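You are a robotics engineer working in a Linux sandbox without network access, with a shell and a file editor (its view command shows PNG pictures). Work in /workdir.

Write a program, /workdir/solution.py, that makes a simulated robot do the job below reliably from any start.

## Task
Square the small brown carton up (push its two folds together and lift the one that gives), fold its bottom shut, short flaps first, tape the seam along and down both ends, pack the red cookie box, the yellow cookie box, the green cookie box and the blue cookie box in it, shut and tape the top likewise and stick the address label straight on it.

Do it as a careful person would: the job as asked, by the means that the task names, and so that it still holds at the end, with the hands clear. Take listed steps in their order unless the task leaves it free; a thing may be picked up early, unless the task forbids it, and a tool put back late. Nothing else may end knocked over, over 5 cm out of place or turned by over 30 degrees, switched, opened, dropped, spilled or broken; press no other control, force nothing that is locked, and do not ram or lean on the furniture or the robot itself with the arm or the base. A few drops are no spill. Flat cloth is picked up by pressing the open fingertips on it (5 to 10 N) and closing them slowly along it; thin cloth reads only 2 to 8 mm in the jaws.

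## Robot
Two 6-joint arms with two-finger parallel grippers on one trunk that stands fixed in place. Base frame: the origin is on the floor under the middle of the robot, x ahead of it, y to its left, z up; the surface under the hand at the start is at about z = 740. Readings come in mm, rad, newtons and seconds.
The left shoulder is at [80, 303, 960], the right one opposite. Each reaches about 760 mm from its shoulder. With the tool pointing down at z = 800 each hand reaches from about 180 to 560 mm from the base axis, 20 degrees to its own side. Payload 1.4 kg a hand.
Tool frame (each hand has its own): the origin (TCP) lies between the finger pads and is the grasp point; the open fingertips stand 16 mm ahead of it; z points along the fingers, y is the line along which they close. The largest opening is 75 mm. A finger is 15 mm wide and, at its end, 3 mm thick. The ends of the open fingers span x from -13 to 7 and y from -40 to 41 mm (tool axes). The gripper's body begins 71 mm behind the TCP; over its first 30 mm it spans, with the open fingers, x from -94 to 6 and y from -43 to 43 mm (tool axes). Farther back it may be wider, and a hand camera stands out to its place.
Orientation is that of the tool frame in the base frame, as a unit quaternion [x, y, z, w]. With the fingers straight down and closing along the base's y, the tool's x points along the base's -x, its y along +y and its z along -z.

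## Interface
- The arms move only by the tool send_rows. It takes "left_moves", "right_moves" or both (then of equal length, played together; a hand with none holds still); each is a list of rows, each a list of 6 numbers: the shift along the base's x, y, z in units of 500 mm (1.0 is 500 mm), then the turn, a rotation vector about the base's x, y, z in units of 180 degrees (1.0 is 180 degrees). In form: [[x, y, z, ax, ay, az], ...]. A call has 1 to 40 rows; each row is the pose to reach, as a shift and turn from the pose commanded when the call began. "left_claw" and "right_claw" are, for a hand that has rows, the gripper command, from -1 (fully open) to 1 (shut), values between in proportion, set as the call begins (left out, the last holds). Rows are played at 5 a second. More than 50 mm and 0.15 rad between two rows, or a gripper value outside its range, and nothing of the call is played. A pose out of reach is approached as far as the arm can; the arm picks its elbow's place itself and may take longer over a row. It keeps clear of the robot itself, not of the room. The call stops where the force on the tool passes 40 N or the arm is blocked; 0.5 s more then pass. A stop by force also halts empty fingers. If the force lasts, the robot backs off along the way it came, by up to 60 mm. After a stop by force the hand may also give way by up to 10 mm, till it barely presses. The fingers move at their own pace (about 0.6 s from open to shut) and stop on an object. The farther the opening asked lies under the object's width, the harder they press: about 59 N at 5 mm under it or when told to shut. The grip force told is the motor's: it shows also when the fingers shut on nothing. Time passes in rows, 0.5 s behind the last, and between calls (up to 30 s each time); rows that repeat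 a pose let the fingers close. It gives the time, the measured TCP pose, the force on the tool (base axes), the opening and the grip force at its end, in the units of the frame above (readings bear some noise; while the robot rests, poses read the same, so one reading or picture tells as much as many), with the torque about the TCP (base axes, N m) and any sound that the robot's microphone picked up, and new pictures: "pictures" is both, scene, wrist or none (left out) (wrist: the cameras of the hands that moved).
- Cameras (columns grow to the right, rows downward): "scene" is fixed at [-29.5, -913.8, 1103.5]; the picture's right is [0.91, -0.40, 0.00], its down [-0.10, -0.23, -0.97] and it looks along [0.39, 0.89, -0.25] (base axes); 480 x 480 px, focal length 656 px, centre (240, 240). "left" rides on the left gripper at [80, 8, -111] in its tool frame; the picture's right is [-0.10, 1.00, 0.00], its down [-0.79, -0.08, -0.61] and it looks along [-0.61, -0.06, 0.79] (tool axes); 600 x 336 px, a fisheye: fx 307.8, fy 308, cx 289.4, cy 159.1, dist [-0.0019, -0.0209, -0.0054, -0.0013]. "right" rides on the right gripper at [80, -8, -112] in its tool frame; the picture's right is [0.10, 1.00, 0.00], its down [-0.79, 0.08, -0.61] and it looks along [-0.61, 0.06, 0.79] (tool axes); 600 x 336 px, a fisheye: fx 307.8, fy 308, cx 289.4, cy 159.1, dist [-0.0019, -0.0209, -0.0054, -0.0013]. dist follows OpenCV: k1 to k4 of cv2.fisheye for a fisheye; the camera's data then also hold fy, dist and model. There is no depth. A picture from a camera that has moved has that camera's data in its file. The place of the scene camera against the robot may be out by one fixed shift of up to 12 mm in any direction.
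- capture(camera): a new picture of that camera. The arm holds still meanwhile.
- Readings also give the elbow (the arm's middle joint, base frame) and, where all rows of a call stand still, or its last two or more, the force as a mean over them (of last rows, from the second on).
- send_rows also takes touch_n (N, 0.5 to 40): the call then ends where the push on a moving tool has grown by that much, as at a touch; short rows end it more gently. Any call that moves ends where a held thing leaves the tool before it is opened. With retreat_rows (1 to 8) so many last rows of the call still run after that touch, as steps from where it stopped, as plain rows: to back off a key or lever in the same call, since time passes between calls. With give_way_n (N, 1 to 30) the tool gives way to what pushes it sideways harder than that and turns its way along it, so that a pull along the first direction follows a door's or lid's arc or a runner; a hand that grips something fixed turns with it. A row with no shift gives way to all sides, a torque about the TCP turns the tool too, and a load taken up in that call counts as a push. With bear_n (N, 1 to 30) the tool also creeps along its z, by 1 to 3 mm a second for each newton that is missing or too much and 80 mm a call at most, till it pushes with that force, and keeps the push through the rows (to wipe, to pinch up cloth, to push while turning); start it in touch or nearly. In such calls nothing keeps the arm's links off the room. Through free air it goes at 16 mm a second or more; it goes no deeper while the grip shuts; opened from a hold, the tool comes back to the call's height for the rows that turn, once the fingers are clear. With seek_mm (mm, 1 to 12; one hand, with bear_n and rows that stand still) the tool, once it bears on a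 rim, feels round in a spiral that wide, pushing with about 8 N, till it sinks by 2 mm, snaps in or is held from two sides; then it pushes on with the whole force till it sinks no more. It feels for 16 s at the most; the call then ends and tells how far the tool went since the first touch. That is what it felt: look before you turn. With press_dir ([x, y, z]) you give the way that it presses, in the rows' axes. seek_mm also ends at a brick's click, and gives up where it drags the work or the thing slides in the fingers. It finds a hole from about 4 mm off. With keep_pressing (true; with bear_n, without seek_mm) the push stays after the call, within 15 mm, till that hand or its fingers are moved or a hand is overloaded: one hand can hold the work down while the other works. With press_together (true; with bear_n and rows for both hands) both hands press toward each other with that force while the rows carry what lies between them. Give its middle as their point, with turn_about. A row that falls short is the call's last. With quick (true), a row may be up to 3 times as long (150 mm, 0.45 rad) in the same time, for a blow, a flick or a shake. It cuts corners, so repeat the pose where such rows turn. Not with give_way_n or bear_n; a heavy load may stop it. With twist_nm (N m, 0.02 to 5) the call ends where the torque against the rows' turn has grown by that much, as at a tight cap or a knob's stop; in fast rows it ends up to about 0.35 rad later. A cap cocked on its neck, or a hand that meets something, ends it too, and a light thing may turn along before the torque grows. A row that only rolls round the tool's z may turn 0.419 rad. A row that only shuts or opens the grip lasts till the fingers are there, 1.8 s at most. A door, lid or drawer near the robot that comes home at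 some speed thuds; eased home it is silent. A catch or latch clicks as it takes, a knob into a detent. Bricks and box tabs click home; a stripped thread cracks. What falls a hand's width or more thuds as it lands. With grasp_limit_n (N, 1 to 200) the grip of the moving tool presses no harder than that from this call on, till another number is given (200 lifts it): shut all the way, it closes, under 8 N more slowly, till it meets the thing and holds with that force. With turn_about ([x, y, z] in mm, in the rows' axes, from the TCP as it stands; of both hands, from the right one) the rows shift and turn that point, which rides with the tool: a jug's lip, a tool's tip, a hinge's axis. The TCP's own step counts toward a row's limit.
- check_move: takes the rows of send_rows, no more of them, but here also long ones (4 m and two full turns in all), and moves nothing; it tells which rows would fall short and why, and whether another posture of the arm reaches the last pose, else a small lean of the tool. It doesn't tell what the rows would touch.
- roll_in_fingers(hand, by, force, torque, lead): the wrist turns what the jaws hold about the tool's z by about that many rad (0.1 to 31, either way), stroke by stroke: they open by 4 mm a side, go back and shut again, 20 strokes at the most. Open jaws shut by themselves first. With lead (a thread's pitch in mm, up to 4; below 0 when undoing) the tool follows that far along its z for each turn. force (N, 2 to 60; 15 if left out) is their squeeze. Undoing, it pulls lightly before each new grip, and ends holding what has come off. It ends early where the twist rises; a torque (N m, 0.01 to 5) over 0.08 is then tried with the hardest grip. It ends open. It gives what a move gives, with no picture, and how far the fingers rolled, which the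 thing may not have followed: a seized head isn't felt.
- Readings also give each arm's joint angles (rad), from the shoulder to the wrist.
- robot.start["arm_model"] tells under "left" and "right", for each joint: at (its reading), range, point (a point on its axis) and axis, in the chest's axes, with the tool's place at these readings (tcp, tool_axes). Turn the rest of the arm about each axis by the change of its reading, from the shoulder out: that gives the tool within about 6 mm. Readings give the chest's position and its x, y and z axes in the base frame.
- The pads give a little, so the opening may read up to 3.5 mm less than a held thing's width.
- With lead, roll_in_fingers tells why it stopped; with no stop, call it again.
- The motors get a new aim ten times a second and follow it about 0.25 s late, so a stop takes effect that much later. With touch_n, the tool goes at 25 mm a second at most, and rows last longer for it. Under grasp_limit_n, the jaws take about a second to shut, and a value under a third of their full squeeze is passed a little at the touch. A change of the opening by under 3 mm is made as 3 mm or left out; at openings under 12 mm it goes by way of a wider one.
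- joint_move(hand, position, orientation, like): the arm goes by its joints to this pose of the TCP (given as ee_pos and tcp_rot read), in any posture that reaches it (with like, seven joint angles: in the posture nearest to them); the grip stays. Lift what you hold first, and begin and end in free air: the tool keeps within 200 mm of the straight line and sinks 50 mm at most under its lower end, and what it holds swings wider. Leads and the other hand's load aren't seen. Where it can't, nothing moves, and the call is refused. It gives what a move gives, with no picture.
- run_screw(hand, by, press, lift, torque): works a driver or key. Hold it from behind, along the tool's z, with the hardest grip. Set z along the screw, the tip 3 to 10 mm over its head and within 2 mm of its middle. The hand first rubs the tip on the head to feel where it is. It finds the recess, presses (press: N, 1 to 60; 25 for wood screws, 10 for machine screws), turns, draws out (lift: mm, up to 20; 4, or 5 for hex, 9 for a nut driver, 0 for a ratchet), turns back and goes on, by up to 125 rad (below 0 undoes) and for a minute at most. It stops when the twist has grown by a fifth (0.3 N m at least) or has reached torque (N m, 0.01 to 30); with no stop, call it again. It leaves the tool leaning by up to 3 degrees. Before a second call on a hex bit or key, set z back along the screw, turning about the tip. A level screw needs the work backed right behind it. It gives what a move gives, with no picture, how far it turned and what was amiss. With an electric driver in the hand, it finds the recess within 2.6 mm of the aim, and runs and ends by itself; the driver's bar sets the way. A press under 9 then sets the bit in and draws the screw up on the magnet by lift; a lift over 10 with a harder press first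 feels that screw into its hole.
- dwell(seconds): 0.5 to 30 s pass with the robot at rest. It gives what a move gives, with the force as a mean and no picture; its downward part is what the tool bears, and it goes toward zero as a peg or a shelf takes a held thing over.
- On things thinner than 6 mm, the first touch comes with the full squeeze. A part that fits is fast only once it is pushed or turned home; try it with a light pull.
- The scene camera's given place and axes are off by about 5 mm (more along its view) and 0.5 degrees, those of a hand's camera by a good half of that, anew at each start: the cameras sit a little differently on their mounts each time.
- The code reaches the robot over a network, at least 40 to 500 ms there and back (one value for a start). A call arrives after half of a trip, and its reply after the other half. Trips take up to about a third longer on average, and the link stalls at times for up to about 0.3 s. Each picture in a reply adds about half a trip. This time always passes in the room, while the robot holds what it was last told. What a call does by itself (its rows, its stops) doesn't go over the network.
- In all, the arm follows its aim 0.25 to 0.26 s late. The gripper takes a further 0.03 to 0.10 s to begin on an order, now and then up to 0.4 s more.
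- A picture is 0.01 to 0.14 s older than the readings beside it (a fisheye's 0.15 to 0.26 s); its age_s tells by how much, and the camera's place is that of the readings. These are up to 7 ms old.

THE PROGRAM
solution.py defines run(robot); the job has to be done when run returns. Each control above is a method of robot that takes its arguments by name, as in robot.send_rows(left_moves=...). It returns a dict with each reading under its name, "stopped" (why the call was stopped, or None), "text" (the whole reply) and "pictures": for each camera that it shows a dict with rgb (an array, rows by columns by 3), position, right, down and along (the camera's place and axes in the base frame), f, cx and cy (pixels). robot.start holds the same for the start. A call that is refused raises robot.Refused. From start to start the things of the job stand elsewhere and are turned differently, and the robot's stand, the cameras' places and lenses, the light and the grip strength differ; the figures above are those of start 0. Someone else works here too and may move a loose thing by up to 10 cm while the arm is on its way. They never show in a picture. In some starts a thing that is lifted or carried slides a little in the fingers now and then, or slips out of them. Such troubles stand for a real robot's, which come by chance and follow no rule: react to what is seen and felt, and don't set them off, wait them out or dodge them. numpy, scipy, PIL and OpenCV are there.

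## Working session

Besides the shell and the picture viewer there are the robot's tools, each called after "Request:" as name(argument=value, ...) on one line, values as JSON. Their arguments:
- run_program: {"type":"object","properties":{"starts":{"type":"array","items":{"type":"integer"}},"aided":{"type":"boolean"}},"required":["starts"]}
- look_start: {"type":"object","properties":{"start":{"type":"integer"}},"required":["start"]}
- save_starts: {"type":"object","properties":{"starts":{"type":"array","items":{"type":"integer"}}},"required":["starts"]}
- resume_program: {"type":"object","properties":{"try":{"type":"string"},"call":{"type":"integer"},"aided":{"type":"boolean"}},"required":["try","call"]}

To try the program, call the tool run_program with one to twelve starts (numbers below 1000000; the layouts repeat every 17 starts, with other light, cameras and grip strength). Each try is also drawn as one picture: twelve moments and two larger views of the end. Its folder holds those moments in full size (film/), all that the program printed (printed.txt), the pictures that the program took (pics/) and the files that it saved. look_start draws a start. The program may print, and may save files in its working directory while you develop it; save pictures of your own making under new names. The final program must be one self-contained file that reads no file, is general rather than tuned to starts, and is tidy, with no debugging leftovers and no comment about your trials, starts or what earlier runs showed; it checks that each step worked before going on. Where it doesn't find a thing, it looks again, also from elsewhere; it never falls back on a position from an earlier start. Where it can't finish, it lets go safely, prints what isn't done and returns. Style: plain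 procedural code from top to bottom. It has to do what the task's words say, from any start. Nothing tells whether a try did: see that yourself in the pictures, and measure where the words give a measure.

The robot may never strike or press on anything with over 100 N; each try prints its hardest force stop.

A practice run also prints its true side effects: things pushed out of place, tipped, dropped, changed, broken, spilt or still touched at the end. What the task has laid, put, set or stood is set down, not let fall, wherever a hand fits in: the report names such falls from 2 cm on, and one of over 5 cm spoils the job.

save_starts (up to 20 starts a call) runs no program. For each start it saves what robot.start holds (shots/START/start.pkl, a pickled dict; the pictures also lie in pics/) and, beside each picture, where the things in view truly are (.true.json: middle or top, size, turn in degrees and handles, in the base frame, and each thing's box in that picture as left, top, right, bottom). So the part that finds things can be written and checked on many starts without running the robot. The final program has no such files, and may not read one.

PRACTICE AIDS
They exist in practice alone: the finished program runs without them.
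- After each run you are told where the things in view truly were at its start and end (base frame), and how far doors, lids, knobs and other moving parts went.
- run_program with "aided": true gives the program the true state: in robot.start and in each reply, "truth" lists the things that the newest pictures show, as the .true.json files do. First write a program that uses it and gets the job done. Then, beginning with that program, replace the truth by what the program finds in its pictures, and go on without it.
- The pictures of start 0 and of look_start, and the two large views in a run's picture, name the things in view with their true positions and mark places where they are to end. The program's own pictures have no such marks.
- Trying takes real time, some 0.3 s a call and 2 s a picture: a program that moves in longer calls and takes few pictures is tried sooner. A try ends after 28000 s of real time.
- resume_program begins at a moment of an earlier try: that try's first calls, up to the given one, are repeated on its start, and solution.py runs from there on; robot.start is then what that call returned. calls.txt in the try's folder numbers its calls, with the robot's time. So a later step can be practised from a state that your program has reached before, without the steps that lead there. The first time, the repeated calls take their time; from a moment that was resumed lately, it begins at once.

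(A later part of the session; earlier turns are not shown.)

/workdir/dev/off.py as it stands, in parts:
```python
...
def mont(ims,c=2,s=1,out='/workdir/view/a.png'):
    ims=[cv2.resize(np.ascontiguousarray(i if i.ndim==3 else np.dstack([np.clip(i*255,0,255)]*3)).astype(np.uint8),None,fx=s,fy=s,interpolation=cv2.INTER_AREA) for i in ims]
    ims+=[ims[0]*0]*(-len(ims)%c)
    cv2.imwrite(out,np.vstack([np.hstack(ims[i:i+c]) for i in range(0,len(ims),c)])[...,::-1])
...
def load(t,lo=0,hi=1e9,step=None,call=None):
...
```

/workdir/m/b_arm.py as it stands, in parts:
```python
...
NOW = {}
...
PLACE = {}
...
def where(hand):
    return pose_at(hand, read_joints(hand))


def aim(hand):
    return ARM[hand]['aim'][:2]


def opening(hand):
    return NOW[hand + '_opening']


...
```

```bash
cd /workdir && cat tools/s tools/end; for s in 22 27 28 29 32 33; do echo "== $s"; grep -n -i -E 'stop|lost|slip|NO WAY|REACH|near|thud|crack |tube| tape [0-9]|pressed|hangs' runs/134_start$s/log.txt | grep -v 'in reach' | cut -c1-170; done
```

```text
#!/bin/bash
# s TRY: steps, oddities and failures
grep -E '==|FAIL|!|weak|lag|Error|NO WAY|REACH|low slack (left|right) -' /workdir/runs/$1/log.txt | grep -v 'heard: \(rip\|snap\)' | sed -E 's/== ([0-9]+) .*/=\1/' | cut -c1-${W:-130} | tr '\n' ';' | sed 's/; *#/; #/g' | cut -c1-${N:-1800}; echo
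#!/usr/bin/env python3
# end TRY...: last scene picture, zoomed
import sys,glob,cv2,numpy as np
ims=[cv2.resize(cv2.imread(sorted(glob.glob(f'/workdir/runs/{t}/film/*'))[-1])[150:400,180:480],None,fx=2,fy=2,interpolation=cv2.INTER_CUBIC) for t in sys.argv[1:]]
c=min(len(ims),3); ims+=[ims[0]*0]*(-len(ims)%c)
im=np.vstack([np.hstack(ims[i:i+c]) for i in range(0,len(ims),c)]); s=min(1,1400/im.shape[1])
cv2.imwrite('/workdir/view/a.png',cv2.resize((255*(im/255.)**.7).astype(np.uint8),None,fx=s,fy=s,interpolation=cv2.INTER_AREA))
== 22
36:#100 crack 3.5
43:#109 tube [421.1 -35.3 -88.9 87.1] 0.86 miss [-1.2 0.7 0.1]
45:#112 ! stopped in row 4 (right hand): the held thing left the tool; the commanded pose is now the measured one
84:#162 pressed l d[-3 1 0] F[1 0 8] w75 r d[3 1 -2] F[0 0 1] w2 mid [410 -16 865] y-89 t90 th88 Bb-5 Lb93 Rb95
179:#260 tape 0.82 0.39
258:#387 pressed l d[-4 1 0] F[-1 0 4] w75 r d[2 0 2] F[-1 -2 2] w2 mid [412 -14 792] y-89 t90 th87 Ft-5 Lt93 Rt94
343:#468 tape 0.77 0.40
355:#503 hangs [2. -4.1 -0.1 10.5] 0.47 [378. 63. 914.] y0.0 t51 (array([408.5, -13.5, 791. ]), np.float64(-90.28224293627086))
358:#512 pressed [-4.8 4.2 0.3] 1.00 [372. -11. 843.] y0.0 t0 (array([407.5, -15. , 791. ]), np.float64(-90.28085941468339))
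== 27
34:#98 crack 3.3
41:#107 tube [376.7 -37.5 -89.1 86.3] 0.84 miss [-1.6 3.5 -0.1]
43:#110 ! stopped in row 4 (right hand): the held thing left the tool; the commanded pose is now the measured one
82:#160 pressed l d[-2 0 8] F[1 -1 10] w75 r d[1 1 -4] F[-1 1 1] w2 mid [413 -16 865] y-89 t90 th88 Bb-6 Lb87 Rb86
179:#259 tape 0.87 0.41
256:#379 pressed l d[-6 2 0] F[0 0 3] w75 r d[1 0 0] F[1 0 3] w2 mid [414 -14 791] y-87 t90 th87 Ft-6 Lt92 Rt92
344:#461 tape 0.85 0.42
356:#496 hangs [1.7 -2.8 0.5 10.6] 0.43 [374. 60. 912.] y3.0 t52 (array([410. , -13.5, 791. ]), np.float64(-87.74320607354893))
359:#505 pressed [-6.6 2.5 0.2] 1.00 [373. -13. 843.] y2.0 t0 (array([409.5, -13.5, 791. ]), np.float64(-88.02506598911803))
== 28
44:#119 crack 3.9
51:#128 tube [420.9 -38.1 -88. 85.4] 0.79 miss [-1.7 2.9 -0. ]
53:#131 ! stopped in row 4 (right hand): the held thing left the tool; the commanded pose is now the measured one
92:#181 pressed l d[-3 0 0] F[0 0 6] w75 r d[2 1 -3] F[-2 1 1] w2 mid [412 -18 865] y-88 t90 th87 Bb-6 Lb94 Rb94
188:#281 tape 0.78 0.37
270:#415 pressed l d[-3 0 -1] F[0 1 4] w75 r d[2 1 -3] F[1 -1 1] w2 mid [416 -18 791] y-86 t90 th87 Ft-6 Lt94 Rt94
285:#427 !  right hand out of reach, approached as far as the arm can: row 1 (row 1: the arm can't take that pose from this posture; short by 0.0 mm and 0.087 rad)
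370:#501 tape 0.75 0.39
382:#536 hangs [1. 1.5 2.9 10.9] 0.46 [375. 52. 913.] y8.0 t53 (array([416. , -18.5, 791. ]), np.float64(-86.6169942086694))
385:#545 pressed [-4.2 4.3 2. ] 1.00 [381. -17. 844.] y5.0 t0 (array([415.5, -18.5, 791. ]), np.float64(-86.89833597013154))
== 29
36:#108 crack 7.9
43:#117 tube [433.3 -34.8 -88.4 87. ] 0.86 miss [0.4 7.1 -1.4]
83:#169 pressed l d[-2 0 1] F[0 -1 2] w75 r d[2 2 -3] F[0 -1 4] w2 mid [413 -18 866] y-90 t90 th87 Bb-6 Lb92 Rb93
178:#269 tape 0.80 0.41
255:#389 pressed l d[-4 1 -1] F[0 0 4] w75 r d[0 0 0] F[1 -1 2] w2 mid [411 -16 791] y-87 t90 th87 Ft-6 Lt94 Rt94
341:#471 tape 0.75 0.43
353:#506 hangs [0. 0.2 -1.1 11. ] 0.42 [368. 59. 908.] y2.0 t52 (array([409.5, -15.5, 791. ]), np.float64(-87.4614554016012))
356:#515 pressed [-5.1 7.8 0.1] 0.83 [374. -11. 843.] y3.0 t0 (array([409.5, -17.5, 791. ]), np.float64(-87.4614554016012))
== 32
38:#108 crack 3.8
45:#117 tube [420.7 -37. -90.3 86.6] 0.96 miss [2.7 4. -0.3]
47:#120 ! stopped in row 7 (right hand): the held thing left the tool; the commanded pose is now the measured one
86:#170 pressed l d[-5 0 0] F[1 -1 5] w75 r d[3 0 -3] F[-1 0 0] w2 mid [414 -16 865] y-90 t90 th87 Bb-6 Lb94 Rb95
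186:#270 tape 0.78 0.38
265:#395 pressed l d[-3 2 0] F[0 -1 3] w75 r d[2 0 -1] F[0 -1 3] w2 mid [410 -16 791] y-88 t90 th87 Ft-6 Lt95 Rt95
351:#476 tape 0.72 0.38
363:#511 hangs [1.5 2.6 0.4 10.6] 0.55 [371. 55. 915.] y-1.0 t52 (array([409.5, -17.5, 791. ]), np.float64(-90.8466740238615))
366:#520 pressed [-5.7 1.9 0. ] 0.99 [374. -17. 843.] y-1.0 t0 (array([409.5, -19.5, 791. ]), np.float64(-90.8466740238615))
== 33
42:#128 crack 6.2
49:#137 tube [431.9 -37.8 -87.1 86.8] 0.88 miss [0.9 4.1 -0.1]
51:#140 ! stopped in row 6 (right hand): the held thing left the tool; the commanded pose is now the measured one
90:#190 pressed l d[-1 -1 0] F[1 0 5] w75 r d[1 1 -3] F[-2 0 3] w2 mid [410 -18 865] y-90 t90 th87 Bb-7 Lb93 Rb94
186:#289 tape 0.75 0.41
268:#422 pressed l d[-3 0 2] F[0 1 3] w75 r d[1 1 -2] F[0 -1 2] w2 mid [415 -18 791] y-86 t90 th87 Ft-6 Lt92 Rt92
354:#505 tape 0.72 0.42
364:#531 ! stopped in row 1 (right hand): the force on the tool passed its limit at 40 N (the readings are from after the stop); the commanded pose is now the measured on
367:#540 hangs [1.3 -1.7 0.2 10.8] 0.41 [372. 53. 911.] y1.0 t52 (array([410. , -20.5, 791. ]), np.float64(-88.3070215623711))
370:#549 pressed [-8.4 4.3 -0.7] 0.67 [371. -17. 843.] y1.0 t0 (array([410. , -20.5, 791. ]), np.float64(-88.3070215623711))
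```

```bash
cd /workdir && cat m/k_label.py; sed -n 358,372p runs/134_start33/log.txt | cut -c1-250; sed -n 529,534p runs/134_start33/calls.txt | cut -c1-200; sed -n 280,290p runs/134_start28/log.txt | cut -c1-200; ls runs/134_start33/film | tail -5; ls runs/134_start33/pics | tail -8
```

```text
# ---------------------------------------------------------------- the label

def label_pose(hand, point, yaw, slope, seat=(0, 0, 0)):
    """Pose that pinches the label's free end at this point; the label runs on toward the yaw and slopes down.

    seat is how the label is shifted and turned in the fingers.
    """
    R = rz(yaw) @ ry(slope)
    return tip(point - R @ vec(*seat[:2], 0), R @ rz(-seat[2]) @ axes(X, -SIDE[hand] * Y))


def peel_label():
    """Pinch the label's free end and peel it off the feeder; gives the hand that did."""
    def pose(hand):
        return label_pose(hand, spot(PLACE['label'], -42, 0, 75), PLACE['label'][2], 40)

    for _ in range(4):
        place = sight('label', PLACE['label'][2] + np.arange(-60, 61, 4))
        hand = max(HANDS, key=lambda hand: slack(hand, pose(hand)))
        make_way(OTHER[hand])
        travel(hand, above(behind(pose(hand), 40), 30), jaw=44, hold=1)
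        if confirm('label', [look(hand)], place):
            go(hand, behind(pose(hand), 30), pose(hand), step=15, hold=2)
            grip(hand, 0)
            go(hand, above(pose(hand), 75), step=8)
            go(hand, above(pose(hand), 130))
            ARM[hand]['load'] = np.array([(x, -12 * SIDE[hand], z, 25) for x in (-20, 20) for z in (55, 95)])
            log('peeled', truth('label'))  #D
            return hand
    raise RuntimeError('the label could not be taken')


def lay_label(hand):
    """Touch the label's hanging end down on the carton, lower the rest and draw the fingers out; False if it is not held."""
    def pose(rise, slope, up=0, back=0):
        place, arm = PLACE['carton'], 97 * heading(rise)
        point = spot(place, SIDE[hand] * (59 - arm[0] - back), -31, CARTON['rim'] + 3 + arm[1] + up)
        return label_pose(hand, point, place[2] + 90 - 90 * SIDE[hand], slope, seat)

    def hanging(x):
        p, R = behind(where(hand), -16)
        R = R @ axes(X, -SIDE[hand] * Y).T @ rz(x[2]) @ ry(x[3])
        return [(p + R @ vec(42 + x[0], x[1], 0), R, vec(57, 38, .1))]

    seat = vec(0, 0, 0, 11)
    sight_carton(OTHER[hand])
    make_way(OTHER[hand])
    travel(hand, pose(51, 40, 30, -50), hold=1)
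    drop_load(hand)
    SOLID['hanging'] = hanging(seat)
    views = look_from(OTHER[hand], hanging(seat)[0][0], vec(0, -110 * SIDE[hand], 220), 40)
    del SOLID['hanging']
    make_way(OTHER[hand])
    if views:
        seat, share = fit(views, 'grey', hanging, seat, vec(4, 4, 5, 2), lambda x: [])
        log('hangs', seat, share, truth('label'), tcarton())  #D
        if share < .25:
            return False
    go(hand, pose(51, 40, 20), *[pose(*point) for point in ((51, 40), (40, 38), (25, 35), (12, 32), (4, 30))], step=6, hold=2)
    go(hand, pose(4, 30, 7, -4), jaw=16, hold=2)
    go(hand, pose(4, 30, 7, 36), step=4)
    go(hand, pose(4, 30, 60, 50))
    log('laid', truth('label'), tcarton())  #D
    return True


def press_label(hand):
    """Press the label down spot by spot."""
    place = PLACE['carton']
    poses = []
    for along in range(-48, 49, 24):
        pose = tip(spot(place, along * -SIDE[hand], -31, CARTON['rim'] + 4), ori(place[2] + 90 - 90 * SIDE[hand], 20))
        poses += [above(pose, 20), pose] + [leaning(hand, pose, 6)] * 3 + [above(pose, 20)] * 2
    travel(hand, poses[0], jaw=44)
    go(hand, *poses, step=12)
    place = sight_carton(hand)
    label, share = fit([NOW['view']], 'grey', blocks(((0, -31, CARTON['rim'] + 3), (114, 76, .2))), place, vec(10, 10, 6), blocks())
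    log('pressed', label - place, share, truth('label'), tcarton())  #D
    make_way(hand)
    if share < .25 or abs(label[2] - place[2]) > 10:
        raise RuntimeError('the label does not lie straight on the carton')


def stick_label():
    for _ in range(3):
        with suppress(Slipped):
            hand = peel_label()
            if lay_label(hand):
                return press_label(hand)
        for hand in HANDS:
            grip(hand, 75)
            drop_load(hand)
    raise RuntimeError('the label did not come along')


#515 gun [440.3 -303.9 72. ] 0.91 miss [0.3 0.1 1. ]
#520 dragged gun [484.4 -319.4 7.4] [471. -320. 769.] y7.0 t0
#523 gun [475.5 -318.7 8.8] 0.99 miss [4.5 1.3 1.8]
#523 == 14 sticking the label on t 1026 cpu 52
#526 label [552.9 -453.3 -4. ] 0.97 miss [2.9 -4.3 0. ]
#529 label [552.8 -452.4 -4.2] 0.93 miss [2.8 -3.4 -0.2]
#531 ! stopped in row 1 (right hand): the force on the tool passed its limit at 40 N (the readings are from after the stop); the commanded pose is now the measured one
#533 peeled [538. -450. 911.] y-95.0 t47
#535 carton [407.8 -22.8 -88. 1.9] 0.99 miss [-2.2 -2.3 0.3]
#540 hangs [1.3 -1.7 0.2 10.8] 0.41 [372. 53. 911.] y1.0 t52 (array([410. , -20.5, 791. ]), np.float64(-88.3070215623711))
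#544 laid [371. -17. 843.] y1.0 t0 (array([410. , -20.5, 791. ]), np.float64(-88.3070215623711))
#549 carton [409.9 -21.5 -87.5 -0.3] 0.80 miss [-0.1 -1. 0.8]
#549 pressed [-8.4 4.3 -0.7] 0.67 [371. -17. 843.] y1.0 t0 (array([410. , -20.5, 791. ]), np.float64(-88.3070215623711))
529 1036.3 s capture
530 1038.6 s send_rows
531 1039.7 s send_rows
532 1041.9 s send_rows
533 1042.9 s send_rows
534 1047.4 s send_rows
#424 (60, 61, 340) l d[-2 4 -5] F[-4 1 4] w75 r d[-2 1 -2] F[1 -1 1] w2 mid [414 -18 791] y-87 t90 th88 Bt62 Ft49 Lt89 Rt89
#425 r 46.9 [412.2 -15.5 -85.6]
#425 (80, 85, 335) l d[-1 3 -5] F[-2 0 6] w75 r d[-2 0 -1] F[1 -1 4] w2 mid [414 -18 791] y-87 t90 th88 Bt88 Ft55 Lt90 Rt90
#426 r 44.5 [413.5 -16.8 -86. ]
#426 (90, 87, 317) l d[-2 3 1] F[-3 1 10] w74 r d[-1 -1 -3] F[0 0 4] w2 mid [414 -18 791] y-87 t90 th88 Bt90 Ft57 Lt90 Rt90
#427 !  right hand out of reach, approached as far as the arm can: row 1 (row 1: the arm can't take that pose from this posture; short by 0.0 mm and 0.087 rad)
#428 right off l d[-2 3 0] F[-3 2 10] w75 r d[2 -2 -1] F[1 1 -1] w14 mid [414 -18 791] y-87 t90 th88 Bt90 Ft50 Lt90 Rt90
#429 12 l d[-1 1 -1] F[-2 0 9] w70 r d[2 -2 -1] F[0 2 -1] w14 mid [414 -18 791] y-87 t90 th88 Bt90 Ft69 Lt90 Rt90
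#430 5 l d[0 -3 -2] F[0 -1 12] w61 r d[2 -2 -1] F[0 0 -2] w14 mid [414 -18 791] y-87 t90 th88 Bt90 Ft82 Lt90 Rt90
#431 0 l d[2 -7 -1] F[1 -3 12] w56 r d[2 -2 -1] F[0 1 -1] w14 mid [414 -18 791] y-87 t90 th88 Bt90 Ft88 Lt90 Rt90
#433 carton [412. -13.9 -86.5 1.9] 0.95 miss [-1.5 3.6 0.4]
07_504s.png
08_699s.png
09_820s.png
10_959s.png
11_1100s.png
582_right.json
582_right.png
588_left.json
588_left.png
592_left.json
592_left.png
603_right.json
603_right.png
```

```bash
cd /workdir && cat dev/off.py; ls runs/134_start33 | head -30; ls dev; wc -l dev/*.py
```

```text
# offline use: exec(open('/workdir/dev/off.py').read())
import glob,pickle,time,sys,os
for _f in sorted(glob.glob('/workdir/m/*.py')): exec(compile(open(_f).read(),_f,'exec'))
np.set_printoptions(precision=1, suppress=True, linewidth=190)
exec(compile(open('/workdir/dev/dev.py').read().replace('RESUME_DATA','None').replace('OPTIONS','{}'),'dev.py','exec'))
DEV['off']=True
class _R: pass
def setup(s=0):
    r=_R(); r.start=pickle.load(open(f'/workdir/shots/{s}/start.pkl','rb')); begin(r)
setup()
def mont(ims,c=2,s=1,out='/workdir/view/a.png'):
    ims=[cv2.resize(np.ascontiguousarray(i if i.ndim==3 else np.dstack([np.clip(i*255,0,255)]*3)).astype(np.uint8),None,fx=s,fy=s,interpolation=cv2.INTER_AREA) for i in ims]
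    ims+=[ims[0]*0]*(-len(ims)%c)
    cv2.imwrite(out,np.vstack([np.hstack(ims[i:i+c]) for i in range(0,len(ims),c)])[...,::-1])
def dq(h,pose): return np.degrees(joints(h,pose)).round()
def load(t,lo=0,hi=1e9,step=None,call=None):
    saved,raw,st=pickle.load(open(glob.glob(f'/workdir/runs/{t}/state.pkl')[-1],'rb'))
    if step is not None: st=pickle.loads(saved[step])
    if call is not None: st=pickle.loads(zlib.decompress(saved[-1-call]))
    DEV['T']=st.get('T',{})
    for k,v in STORES().items(): v.clear(); v.update(st.get(k,{}))
    if 'carton' in PLACE: set_carton()
    out=[]
    for n,h,p,now,T in raw:
        if lo<=n<=hi:
            NOW.update(now); v=develop(h,dict(p,rgb=cv2.imdecode(p['rgb'],1))); v.update(n=n,T=T); out.append(v); DEV['T']=T
    return out
class Dry:
    "a robot that does exactly what it is told"
    def send_rows(self,**a):
        r={k:v for k,v in NOW.items() if k.startswith(('left_','right_','t'))}; r.update(stopped=None,text='')
        for h in HANDS:
            if h+'_moves' in a:
                p,R,_=ARM[h]['sent']; row=np.array(a[h+'_moves'][-1]); p=p+row[:3]*500; R=rotation(row[3:]*np.pi)@R
                r[h+'_ee_pos']=p; r[h+'_tcp_rot']=Rotation.from_matrix(R).as_quat()
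                if h in DEV['lastpose']: r[h+'_joint angles']=np.insert(joints(h,DEV['lastpose'][h]),2,0)
            if h+'_claw' in a: r[h+'_opening']=max((1-a[h+'_claw'])*37.5,DEV.get('held',2))
        o=[]
        for h,L in DEV['track'].items():
            q=np.array([joints(h,p) for p in L]); w=r[h+'_opening']; names=list(SOLID)+['arm']
            g={k:round(float(clearance(h,q,w,[x for x in names if x!=k]).min())) for k in names}
            if len(DEV['track'])==2: g['arm']=round(min(float(ball_gap(*[np.concatenate(body(k,joints(k,DEV['track'][k][i]),r[k+'_opening'])) for k in HANDS]))-25 for i in range(len(L))))
            m=np.degrees(np.minimum(q-LOW,HIGH-q).min(0)); g={k:v for k,v in g.items() if v<DEV.get('thr',15) and k not in DEV.get('mute',())}
            if m.min()<DEV.get('sthr',12) or g: o.append('%s J%d:%.0f %s'%(h[0],m.argmin()+1,m.min(),' '.join('%s=%d'%x for x in g.items())))
        DEV['track']={}
        if o:
            f=[f for f in traceback.extract_stack() if '/m/' in f.filename and 'b_arm' not in f.filename]
            print('  ',f and '%s:%d'%(f[-1].name,f[-1].lineno),' | '.join(o))
        return r
def dry(**k):
    global watch
    ROBOT['link']=Dry(); DEV.update(dry=True,track={},lastpose={},**k)
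    def watch(h,pose): DEV['track'].setdefault(h,[]).append(pose); DEV['lastpose'][h]=pose
    for h in HANDS: NOW[h+'_joint angles']=np.insert(joints(h,aim(h)),2,0)
def scene(s,leaf=(680,50,0)):
    sys.path.insert(0,'/workdir/tools'); from lay import layout
    setup(); T=layout(s)
    for c in COOKIES: t=T[c+' cookie box']; put(c,(*t['centre'][:2],t['yaw']))
    t=T.get('red tape gun',dict(centre=(400,-270),yaw=8)); put('gun',(*t['centre'][:2],t['yaw'])); GUN['home']=PLACE['gun']
    t=T['address label']; put('label',(*t['centre'][:2],t['yaw']+90)); put('leaflet',leaf)
    t=T.get('small brown carton',dict(centre=(430,80),yaw=-90)); put('flat',(*spot((*t['centre'][:2],t['yaw']),75)[:2],t['yaw']))
    SOLID['wall']=[block((0,0,0),(0,800*s,500),(3000,400,1000)) for s in (1,-1)]
    mark_table()
    for h in HANDS: ARM[h].update(aim=home(h)+(0,),sent=home(h)+(0,))
def home(h): return pose_at(h,PARKED)
calls.txt
film
film.png
fit065_01.jpg
fit065_02.jpg
fit065_03.jpg
fit065_04.jpg
fit065_05.jpg
fit065_06.jpg
fit065_07.jpg
fit065_08.jpg
fit068_09.jpg
fit076_10.jpg
fit084_11.jpg
fit087_12.jpg
fit095_13.jpg
fit098_14.jpg
fit106_15.jpg
fit114_16.jpg
fit117_17.jpg
fit137_18.jpg
fit137_19.jpg
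fit137_20.jpg
fit137_21.jpg
fit137_22.jpg
fit137_23.jpg
fit147_24.jpg
fit157_25.jpg
fit208_26.jpg
fit210_27.jpg
d1.py
dev.py
off.py
p.py
sim.py
stubs.py
    8 dev/d1.py
   99 dev/dev.py
   65 dev/off.py
   27 dev/p.py
   77 dev/sim.py
    4 dev/stubs.py
  280 total
```

```bash
cd /workdir && cat dev/dev.py; cat > /tmp/a.py <<'EOF'
exec(open('/workdir/dev/off.py').read())
for t,c0 in (('134_start33',530),('134_start32',501),('134_start29',496),('134_start22',493),('134_start27',486),('134_start28',526)):
  for c in (c0,c0+1,c0+2):
    load(t,0,0,call=c); print(t,c,where('right')[0],where('right')[0]-aim('right')[0],NOW['right_ft_force'],opening('right'),PLACE['label'])
v=load('134_start33',529,529); mont([x['rgb'] if 'rgb' in x else x['saturation'] for x in v],1,1.5)
EOF
tools/o
```

```text
import pickle, base64, zlib, time, traceback
np.set_printoptions(precision=1, suppress=True, linewidth=190)
DEV = dict(n=0, T={}, now={}, off=False, fits=[], opt=OPTIONS, resume=RESUME_DATA, saved={}, low={}, views=[], nfit=0)
def fmt(a): return ('%.1f' % a if abs(a) >= 2 else '%.2f' % a) if isinstance(a, (float, np.floating)) else ' '.join(str(a).split()).replace('[ ', '[')
def log(*a):
    s = '#%d ' % DEV['n'] + ' '.join(map(fmt, a))
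    if DEV['off']: print(s)
    else: open('log.txt', 'a').write(s + '\n')
def why(h, q, w=None):
    names = list(SOLID) + ['arm']; g = {k: round(float(clearance(h, q, w, [x for x in names if x != k]))) for k in names}
    return {k: v for k, v in sorted(g.items(), key=lambda x: x[1])[:2]}
def watch(h, pose):
    s = slack(h, pose)
    if s < min(3, DEV['low'].get(h, (9,))[0]): DEV['low'][h] = (s, np.degrees(joints(h, pose)).round())
def show_fit(views, boxes, found):
    ims = []
    for v, (m, e, n, _) in list(zip(views, found))[-(99 if DEV['off'] else 4):]:
        im = v['rgb'].copy(); im[v['open'] < .5] //= 2
        for p in e: cv2.circle(im, np.round(p).astype(int).tolist(), 2, (255, 0, 255), -1)
        for p in pixels(v, mark_points(boxes, m)[0]): cv2.circle(im, np.round(p).astype(int).tolist(), 1, (0, 255, 0), -1)
        ims.append(im)
    DEV['fits'] = ims
    if not DEV['off'] and ims:
        DEV['nfit'] += 1; cv2.imwrite('fit%03d_%02d.jpg' % (DEV['n'], DEV['nfit'] % 100), np.hstack(ims)[..., ::-1])
def _note(r):
    if r.get('truth') is not None:
        DEV['now'] = {t['name'].replace('small brown carton', 'c').replace(' cookie box', '').replace('red tape ', '').replace('address ', '').strip(): {k: v for k, v in t.items() if k != 'box'} for t in r['truth']}; DEV['T'].update(DEV['now'])
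_ask = ask
def keep(): DEV['saved'][-DEV['n'] - 1] = zlib.compress(pickle.dumps(dict(STORES(), n=DEV['n'], T=DEV['T'], step=DEV.get('step'))))
def ask(control, **a):
    if not DEV['off']: keep()
    r = _ask(control, **a); DEV['n'] += 1; _note(r)
    odd = [k + ': ' + str(r[k]) for k in r if not k.startswith(('left_', 'right_', 'chest', 'left joints', 'right joints', 'stop')) and k not in ('t', 'text', 'pictures', 'truth', 'taken')]
    if control == 'check_move': log('?', r['text'][:110])
    elif odd or r['stopped']: log('!', r['stopped'] or '', *odd)
    for h, v in DEV['low'].items(): log('low slack', h, *v)
    DEV['low'] = {}
    return r
_develop = develop
def develop(hand, picture):
    if not DEV['off']: DEV['views'].append((DEV['n'], hand, dict(picture, rgb=cv2.imencode('.png', picture['rgb'])[1]), {k: v for k, v in NOW.items() if k not in ('pictures', 'truth', 'text', 'arm_model', 'view')}, dict(DEV['T'])))
    return _develop(hand, picture)
def truth(name):
    t = DEV['T'].get(name)
    return t and '%s%s y%s t%s' % ('' if name in DEV['now'] else '(old)', vec(*t['centre']), t.get('yaw'), t.get('tilt'))
STORES = lambda: {k: v for k, v in globals().items() if k in ('ARM', 'PLACE', 'SOLID', 'CARTON', 'GUN', 'ROOM')}
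def run(robot):
    begin(robot); _note(robot.start); first = 0
    if DEV['resume']:
        st = pickle.loads(zlib.decompress(base64.b64decode(DEV['resume'])))
        for k, v in STORES().items(): v.clear(); v.update(st.get(k, {}))
        if 'carton' in PLACE: set_carton()
        DEV['n'] = st['n']; DEV['T'] = {**st['T'], **DEV['T']}; first = DEV['opt'].get('first', st['step'])
    try:
        for k in range(first, len(STEPS) + 1):
            DEV['step'] = k; DEV['saved'][k] = pickle.dumps(dict(STORES(), n=DEV['n'], T=DEV['T'], step=k))
            if k == len(STEPS) or k == DEV['opt'].get('stop'): print('OK to', k, '#', DEV['n']); break
            log('==', k, STEPS[k][0], 't %.0f cpu %.0f' % (NOW['t'], time.process_time())); STEPS[k][1](*STEPS[k][2:])
        if 'probe' in globals(): probe()
    except Exception as e:
        log(repr(e) + str([(f.name, f.line[:40]) for f in traceback.extract_tb(e.__traceback__)][:0:-1]) if not isinstance(e, RuntimeError) else 'FAIL %s %s' % (e, [f.name for f in traceback.extract_tb(e.__traceback__)][1:])); print('FAIL', k, '#', DEV['n'], str(e)[:100])
    keep(); pickle.dump((DEV['saved'], DEV['views'], STORES()), open('state.pkl', 'wb'))
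def tplace(name):
    T = DEV['T']
    if name == 'flat':
        if 'c' not in T: return None
        p = vec(*T['c']['centre'][:2], T['c']['yaw']); return vec(*spot(p, 75)[:2], p[2])
    if name == 'carton': return tcarton() and vec(*tcarton()[0][:2], tcarton()[1])
    t = T.get({'leaflet': 'carton leaflet'}.get(name, name))
    return t and vec(*t['centre'][:2], t['yaw'] + 90 * (name in ('label', 'leaflet')))
def miss(name, place):
    t = tplace(name)
    if t is None: return ''
    d = place[:3] - t; d[2] = wrap(d[2], 180 if name in COOKIES + ('carton',) else 360); return 'miss ' + fmt(d)
def tcarton():
    T = DEV['T']
    if 'c left wall' not in T or 'c right wall' not in T: return None
    a, b = vec(*T['c left wall']['centre']), vec(*T['c right wall']['centre']); return (a + b) / 2, yaw_of(b - a)
def state(tag='', hands=HANDS):
    T = DEV['now']; o = []
    for h in hands:
        d = where(h)[0] + 16 * where(h)[1][:, 2] - aim(h)[0] - 16 * aim(h)[1][:, 2]
        o.append('%s d%s F%s w%.0f' % (h[0], fmt(d.round().astype(int)), fmt(np.round(NOW[h + '_ft_force']).astype(int)), opening(h)))
    if 'c left wall' in T and 'c right wall' in T: o.append('mid %s y%.0f' % (fmt(tcarton()[0].round().astype(int)), tcarton()[1]))
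    if 'c' in T: o.append('t%s' % T['c']['tilt'])
    w = [T[k]['now'] if k != 'c back wall' else 180 - T[k]['now'] for k in ('c left wall', 'c right wall', 'c back wall') if k in T]
    if w: o.append('th%.0f' % w[0])
    o += [k.split()[1][0].upper() + k.split()[2][0] + '%.0f' % T[k]['now'] for k in sorted(T) if 'flap' in k and abs(T[k]['now']) > 2.5 and (abs(T[k]['now'] - 90) > 2.5 or CARTON.get('rim') == 175 or 'top' in k)]
    if not DEV.get('dry'): log(tag, *o)
def gunstate(tag=''):
    if DEV.get('dry') or 'c inside' not in DEV['T']: return
    p, R = where('right'); G = R @ GUN['grip'][1].T; o = p - G @ GUN['grip'][0]; t = DEV['T']['gun']; c = DEV['T']['c inside']
    m = tcarton(); T = DEV['now']
    F = rz(m[1] + 180 * (abs(wrap(m[1] + 90)) < 90)); top = vec(*m[0][:2], TABLE + CARTON['rim'] + 3); r = (o + G @ ROLLER - top) @ F
    d = vec(*t['handles'][0]) - t['centre']; e = np.degrees(np.arctan2(d[2], length(d[:2]))) + 10.95
    e0 = np.degrees(np.arctan2(-G[2, 0], -G[:, 0] @ F[:, 0]))
    tr = (t['centre'] + G @ rz(e - e0) @ ROLLER - top + 2 * Z) @ F if 0 else (t['centre'] + rotation(-F[:, 1] * np.radians(e - e0)) @ G @ ROLLER - top + 2 * Z) @ F
    log(tag, 'rol', r.round().astype(int), 'true', tr.round().astype(int), 'e%.0f t%s' % (e, t['tilt']), 'c', m[0][:2].round().astype(int), round(m[1]),
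        *[k.split()[1][0].upper() + k.split()[2][0] + '%.0f' % T[k]['now'] for k in sorted(T) if 'flap' in k and abs(T[k]['now']) > 2.5 and abs(T[k]['now'] - 90) > 2.5])
134_start33 530 [267.7 -31.8 956.7] [-231.   416.6  131.4] [-1.3, 0.2, 0.4] 75.0 [ 552.8 -452.4   -4.2]
134_start33 531 [267.7 -31.8 956.7] [-232.6  418.1  115.6] [-1.3, 0.2, 0.4] 75.0 [ 552.8 -452.4   -4.2]
134_start33 532 [267.7 -31.8 956.7] [-231.   416.6   56.4] [-1.3, 0.2, 0.4] 75.0 [ 552.8 -452.4   -4.2]
134_start32 501 [276.  -43.5 955.3] [-242.1  338.5  130. ] [-1.3, 0.2, 0.4] 75.0 [ 572.2 -377.3    4.9]
134_start32 502 [276.  -43.5 955.3] [-242.1  338.5  130. ] [-1.3, 0.2, 0.4] 75.0 [ 572.2 -377.3    4.9]
134_start32 503 [276.  -43.5 955.3] [-242.1  338.5   55. ] [-1.3, 0.2, 0.4] 75.0 [ 572.2 -377.3    4.9]
134_start29 496 [268.1 -32.6 957.5] [-251.5  354.9  132.2] [-1.3, 0.2, 0.4] 75.0 [ 573.8 -385.1    2.5]
134_start29 497 [268.1 -32.6 957.5] [-251.5  354.9  132.2] [-1.3, 0.2, 0.4] 75.0 [ 573.8 -385.1    2.5]
134_start29 498 [268.1 -32.6 957.5] [-251.5  354.9   57.2] [-1.3, 0.2, 0.4] 75.0 [ 573.8 -385.1    2.5]
134_start22 493 [270.8 -37.9 955.4] [-281.1  324.5  130.2] [-1.3, 0.2, 0.4] 75.0 [ 605.3 -372.1  -10.2]
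134_start22 494 [270.8 -37.9 955.4] [-281.1  324.5  130.2] [-1.3, 0.2, 0.4] 75.0 [ 605.3 -372.1  -10.2]
134_start22 495 [270.8 -37.9 955.4] [-281.1  324.5   55.2] [-1.3, 0.2, 0.4] 75.0 [ 605.3 -372.1  -10.2]
134_start27 486 [266.3 -32.7 955.7] [-144.4  368.2  130.4] [-1.3, 0.2, 0.4] 75.0 [ 464.7 -406.7   -6.1]
134_start27 487 [266.3 -32.7 955.7] [-144.4  368.2  130.4] [-1.3, 0.2, 0.4] 75.0 [ 464.7 -406.7   -6.1]
134_start27 488 [266.3 -32.7 955.7] [-144.4  368.2   55.4] [-1.3, 0.2, 0.4] 75.0 [ 464.7 -406.7   -6.1]
134_start28 526 [274.  -42.3 956.3] [-101.8  363.6  131. ] [-1.3, 0.2, 0.4] 75.0 [ 428.4 -419.3  -14.3]
134_start28 527 [274.  -42.3 956.3] [-101.8  363.6  131. ] [-1.3, 0.2, 0.4] 75.0 [ 428.4 -419.3  -14.3]
134_start28 528 [274.  -42.3 956.3] [-101.8  363.6   56. ] [-1.3, 0.2, 0.4] 75.0 [ 428.4 -419.3  -14.3]
```

```bash
cd /workdir && cat > tools/fin <<'EOF'
#!/usr/bin/env python3
# fin TRY...: the large end view of the scene from film.png
import sys,cv2,numpy as np
ims=[cv2.imread(f'/workdir/runs/{t}/film.png')[650:1000,140:520] for t in sys.argv[1:]]
c=min(len(ims),3); ims+=[ims[0]*0]*(-len(ims)%c)
im=np.vstack([np.hstack(ims[i:i+c]) for i in range(0,len(ims),c)])
cv2.imwrite('/workdir/view/a.png',cv2.resize((255*(im/255.)**.8).astype(np.uint8),None,fx=1.25,fy=1.25,interpolation=cv2.INTER_CUBIC))
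EOF
chmod +x tools/fin; tools/fin 134_start22 134_start27 134_start28 134_start29 134_start32 134_start33
```

```text
(no output)
```

View /workdir/view/a.png

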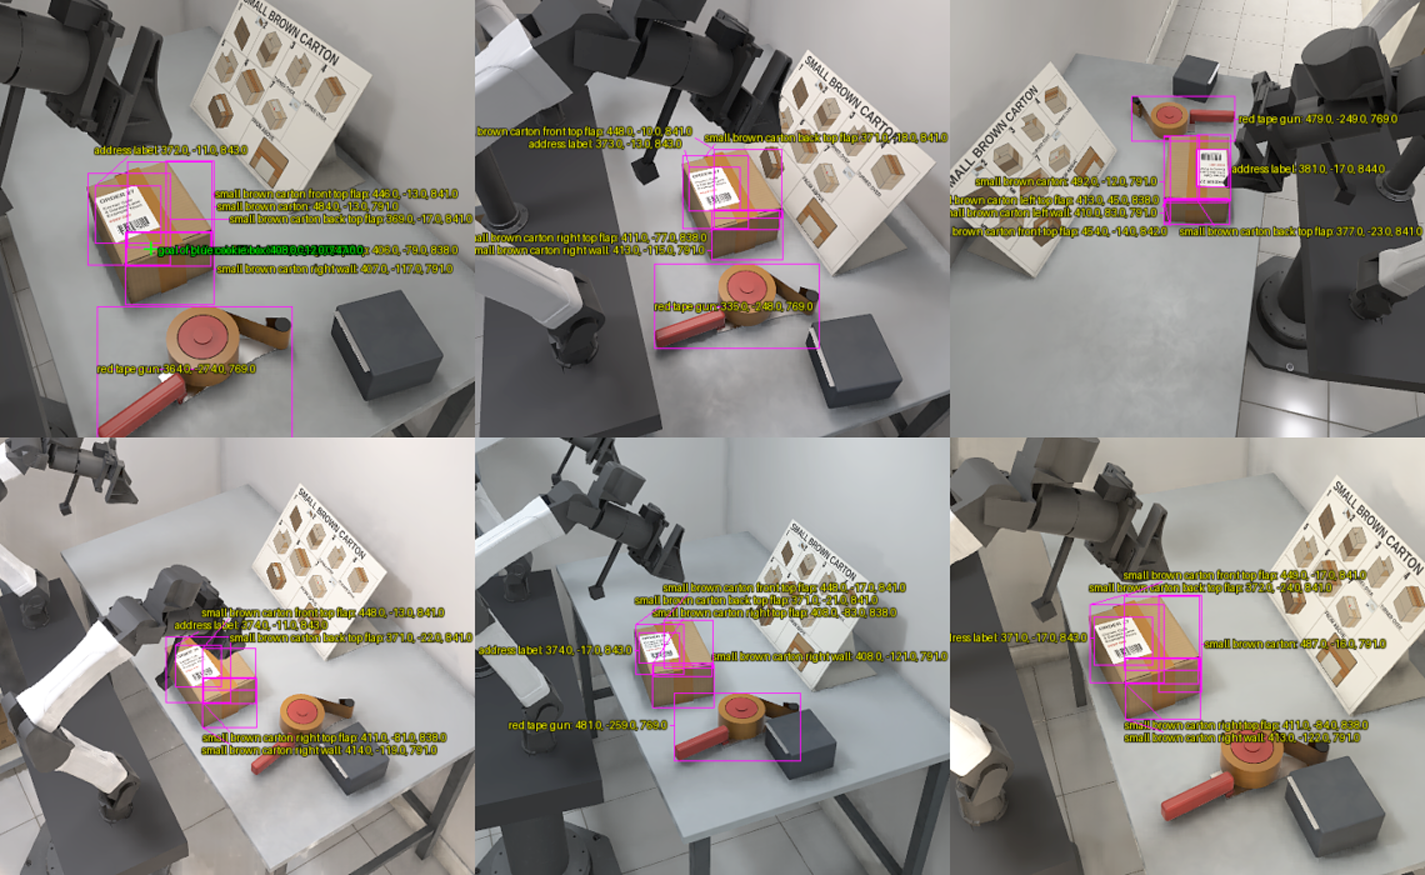

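```bash
cd /workdir; ls view
```

```text
a.png
b.png
```

```bash
cd /workdir && python3 - <<'EOF'
import cv2,numpy as np,glob
fs=['runs/134_start27/film/'+sorted(__import__('os').listdir('runs/134_start27/film'))[-1],'runs/134_start33/film/11_1100s.png']
for f in fs: print(f,cv2.imread(f).shape)
a=cv2.imread(fs[0])[120:300,270:450]; b=cv2.imread(fs[1])[130:310,240:420]
cv2.imwrite('view/a.png',cv2.resize(np.hstack([a,b]),None,fx=4,fy=4,interpolation=cv2.INTER_CUBIC))
EOF
```

```text
runs/134_start27/film/11_1003s.png (400, 640, 3)
runs/134_start33/film/11_1100s.png (400, 640, 3)
```

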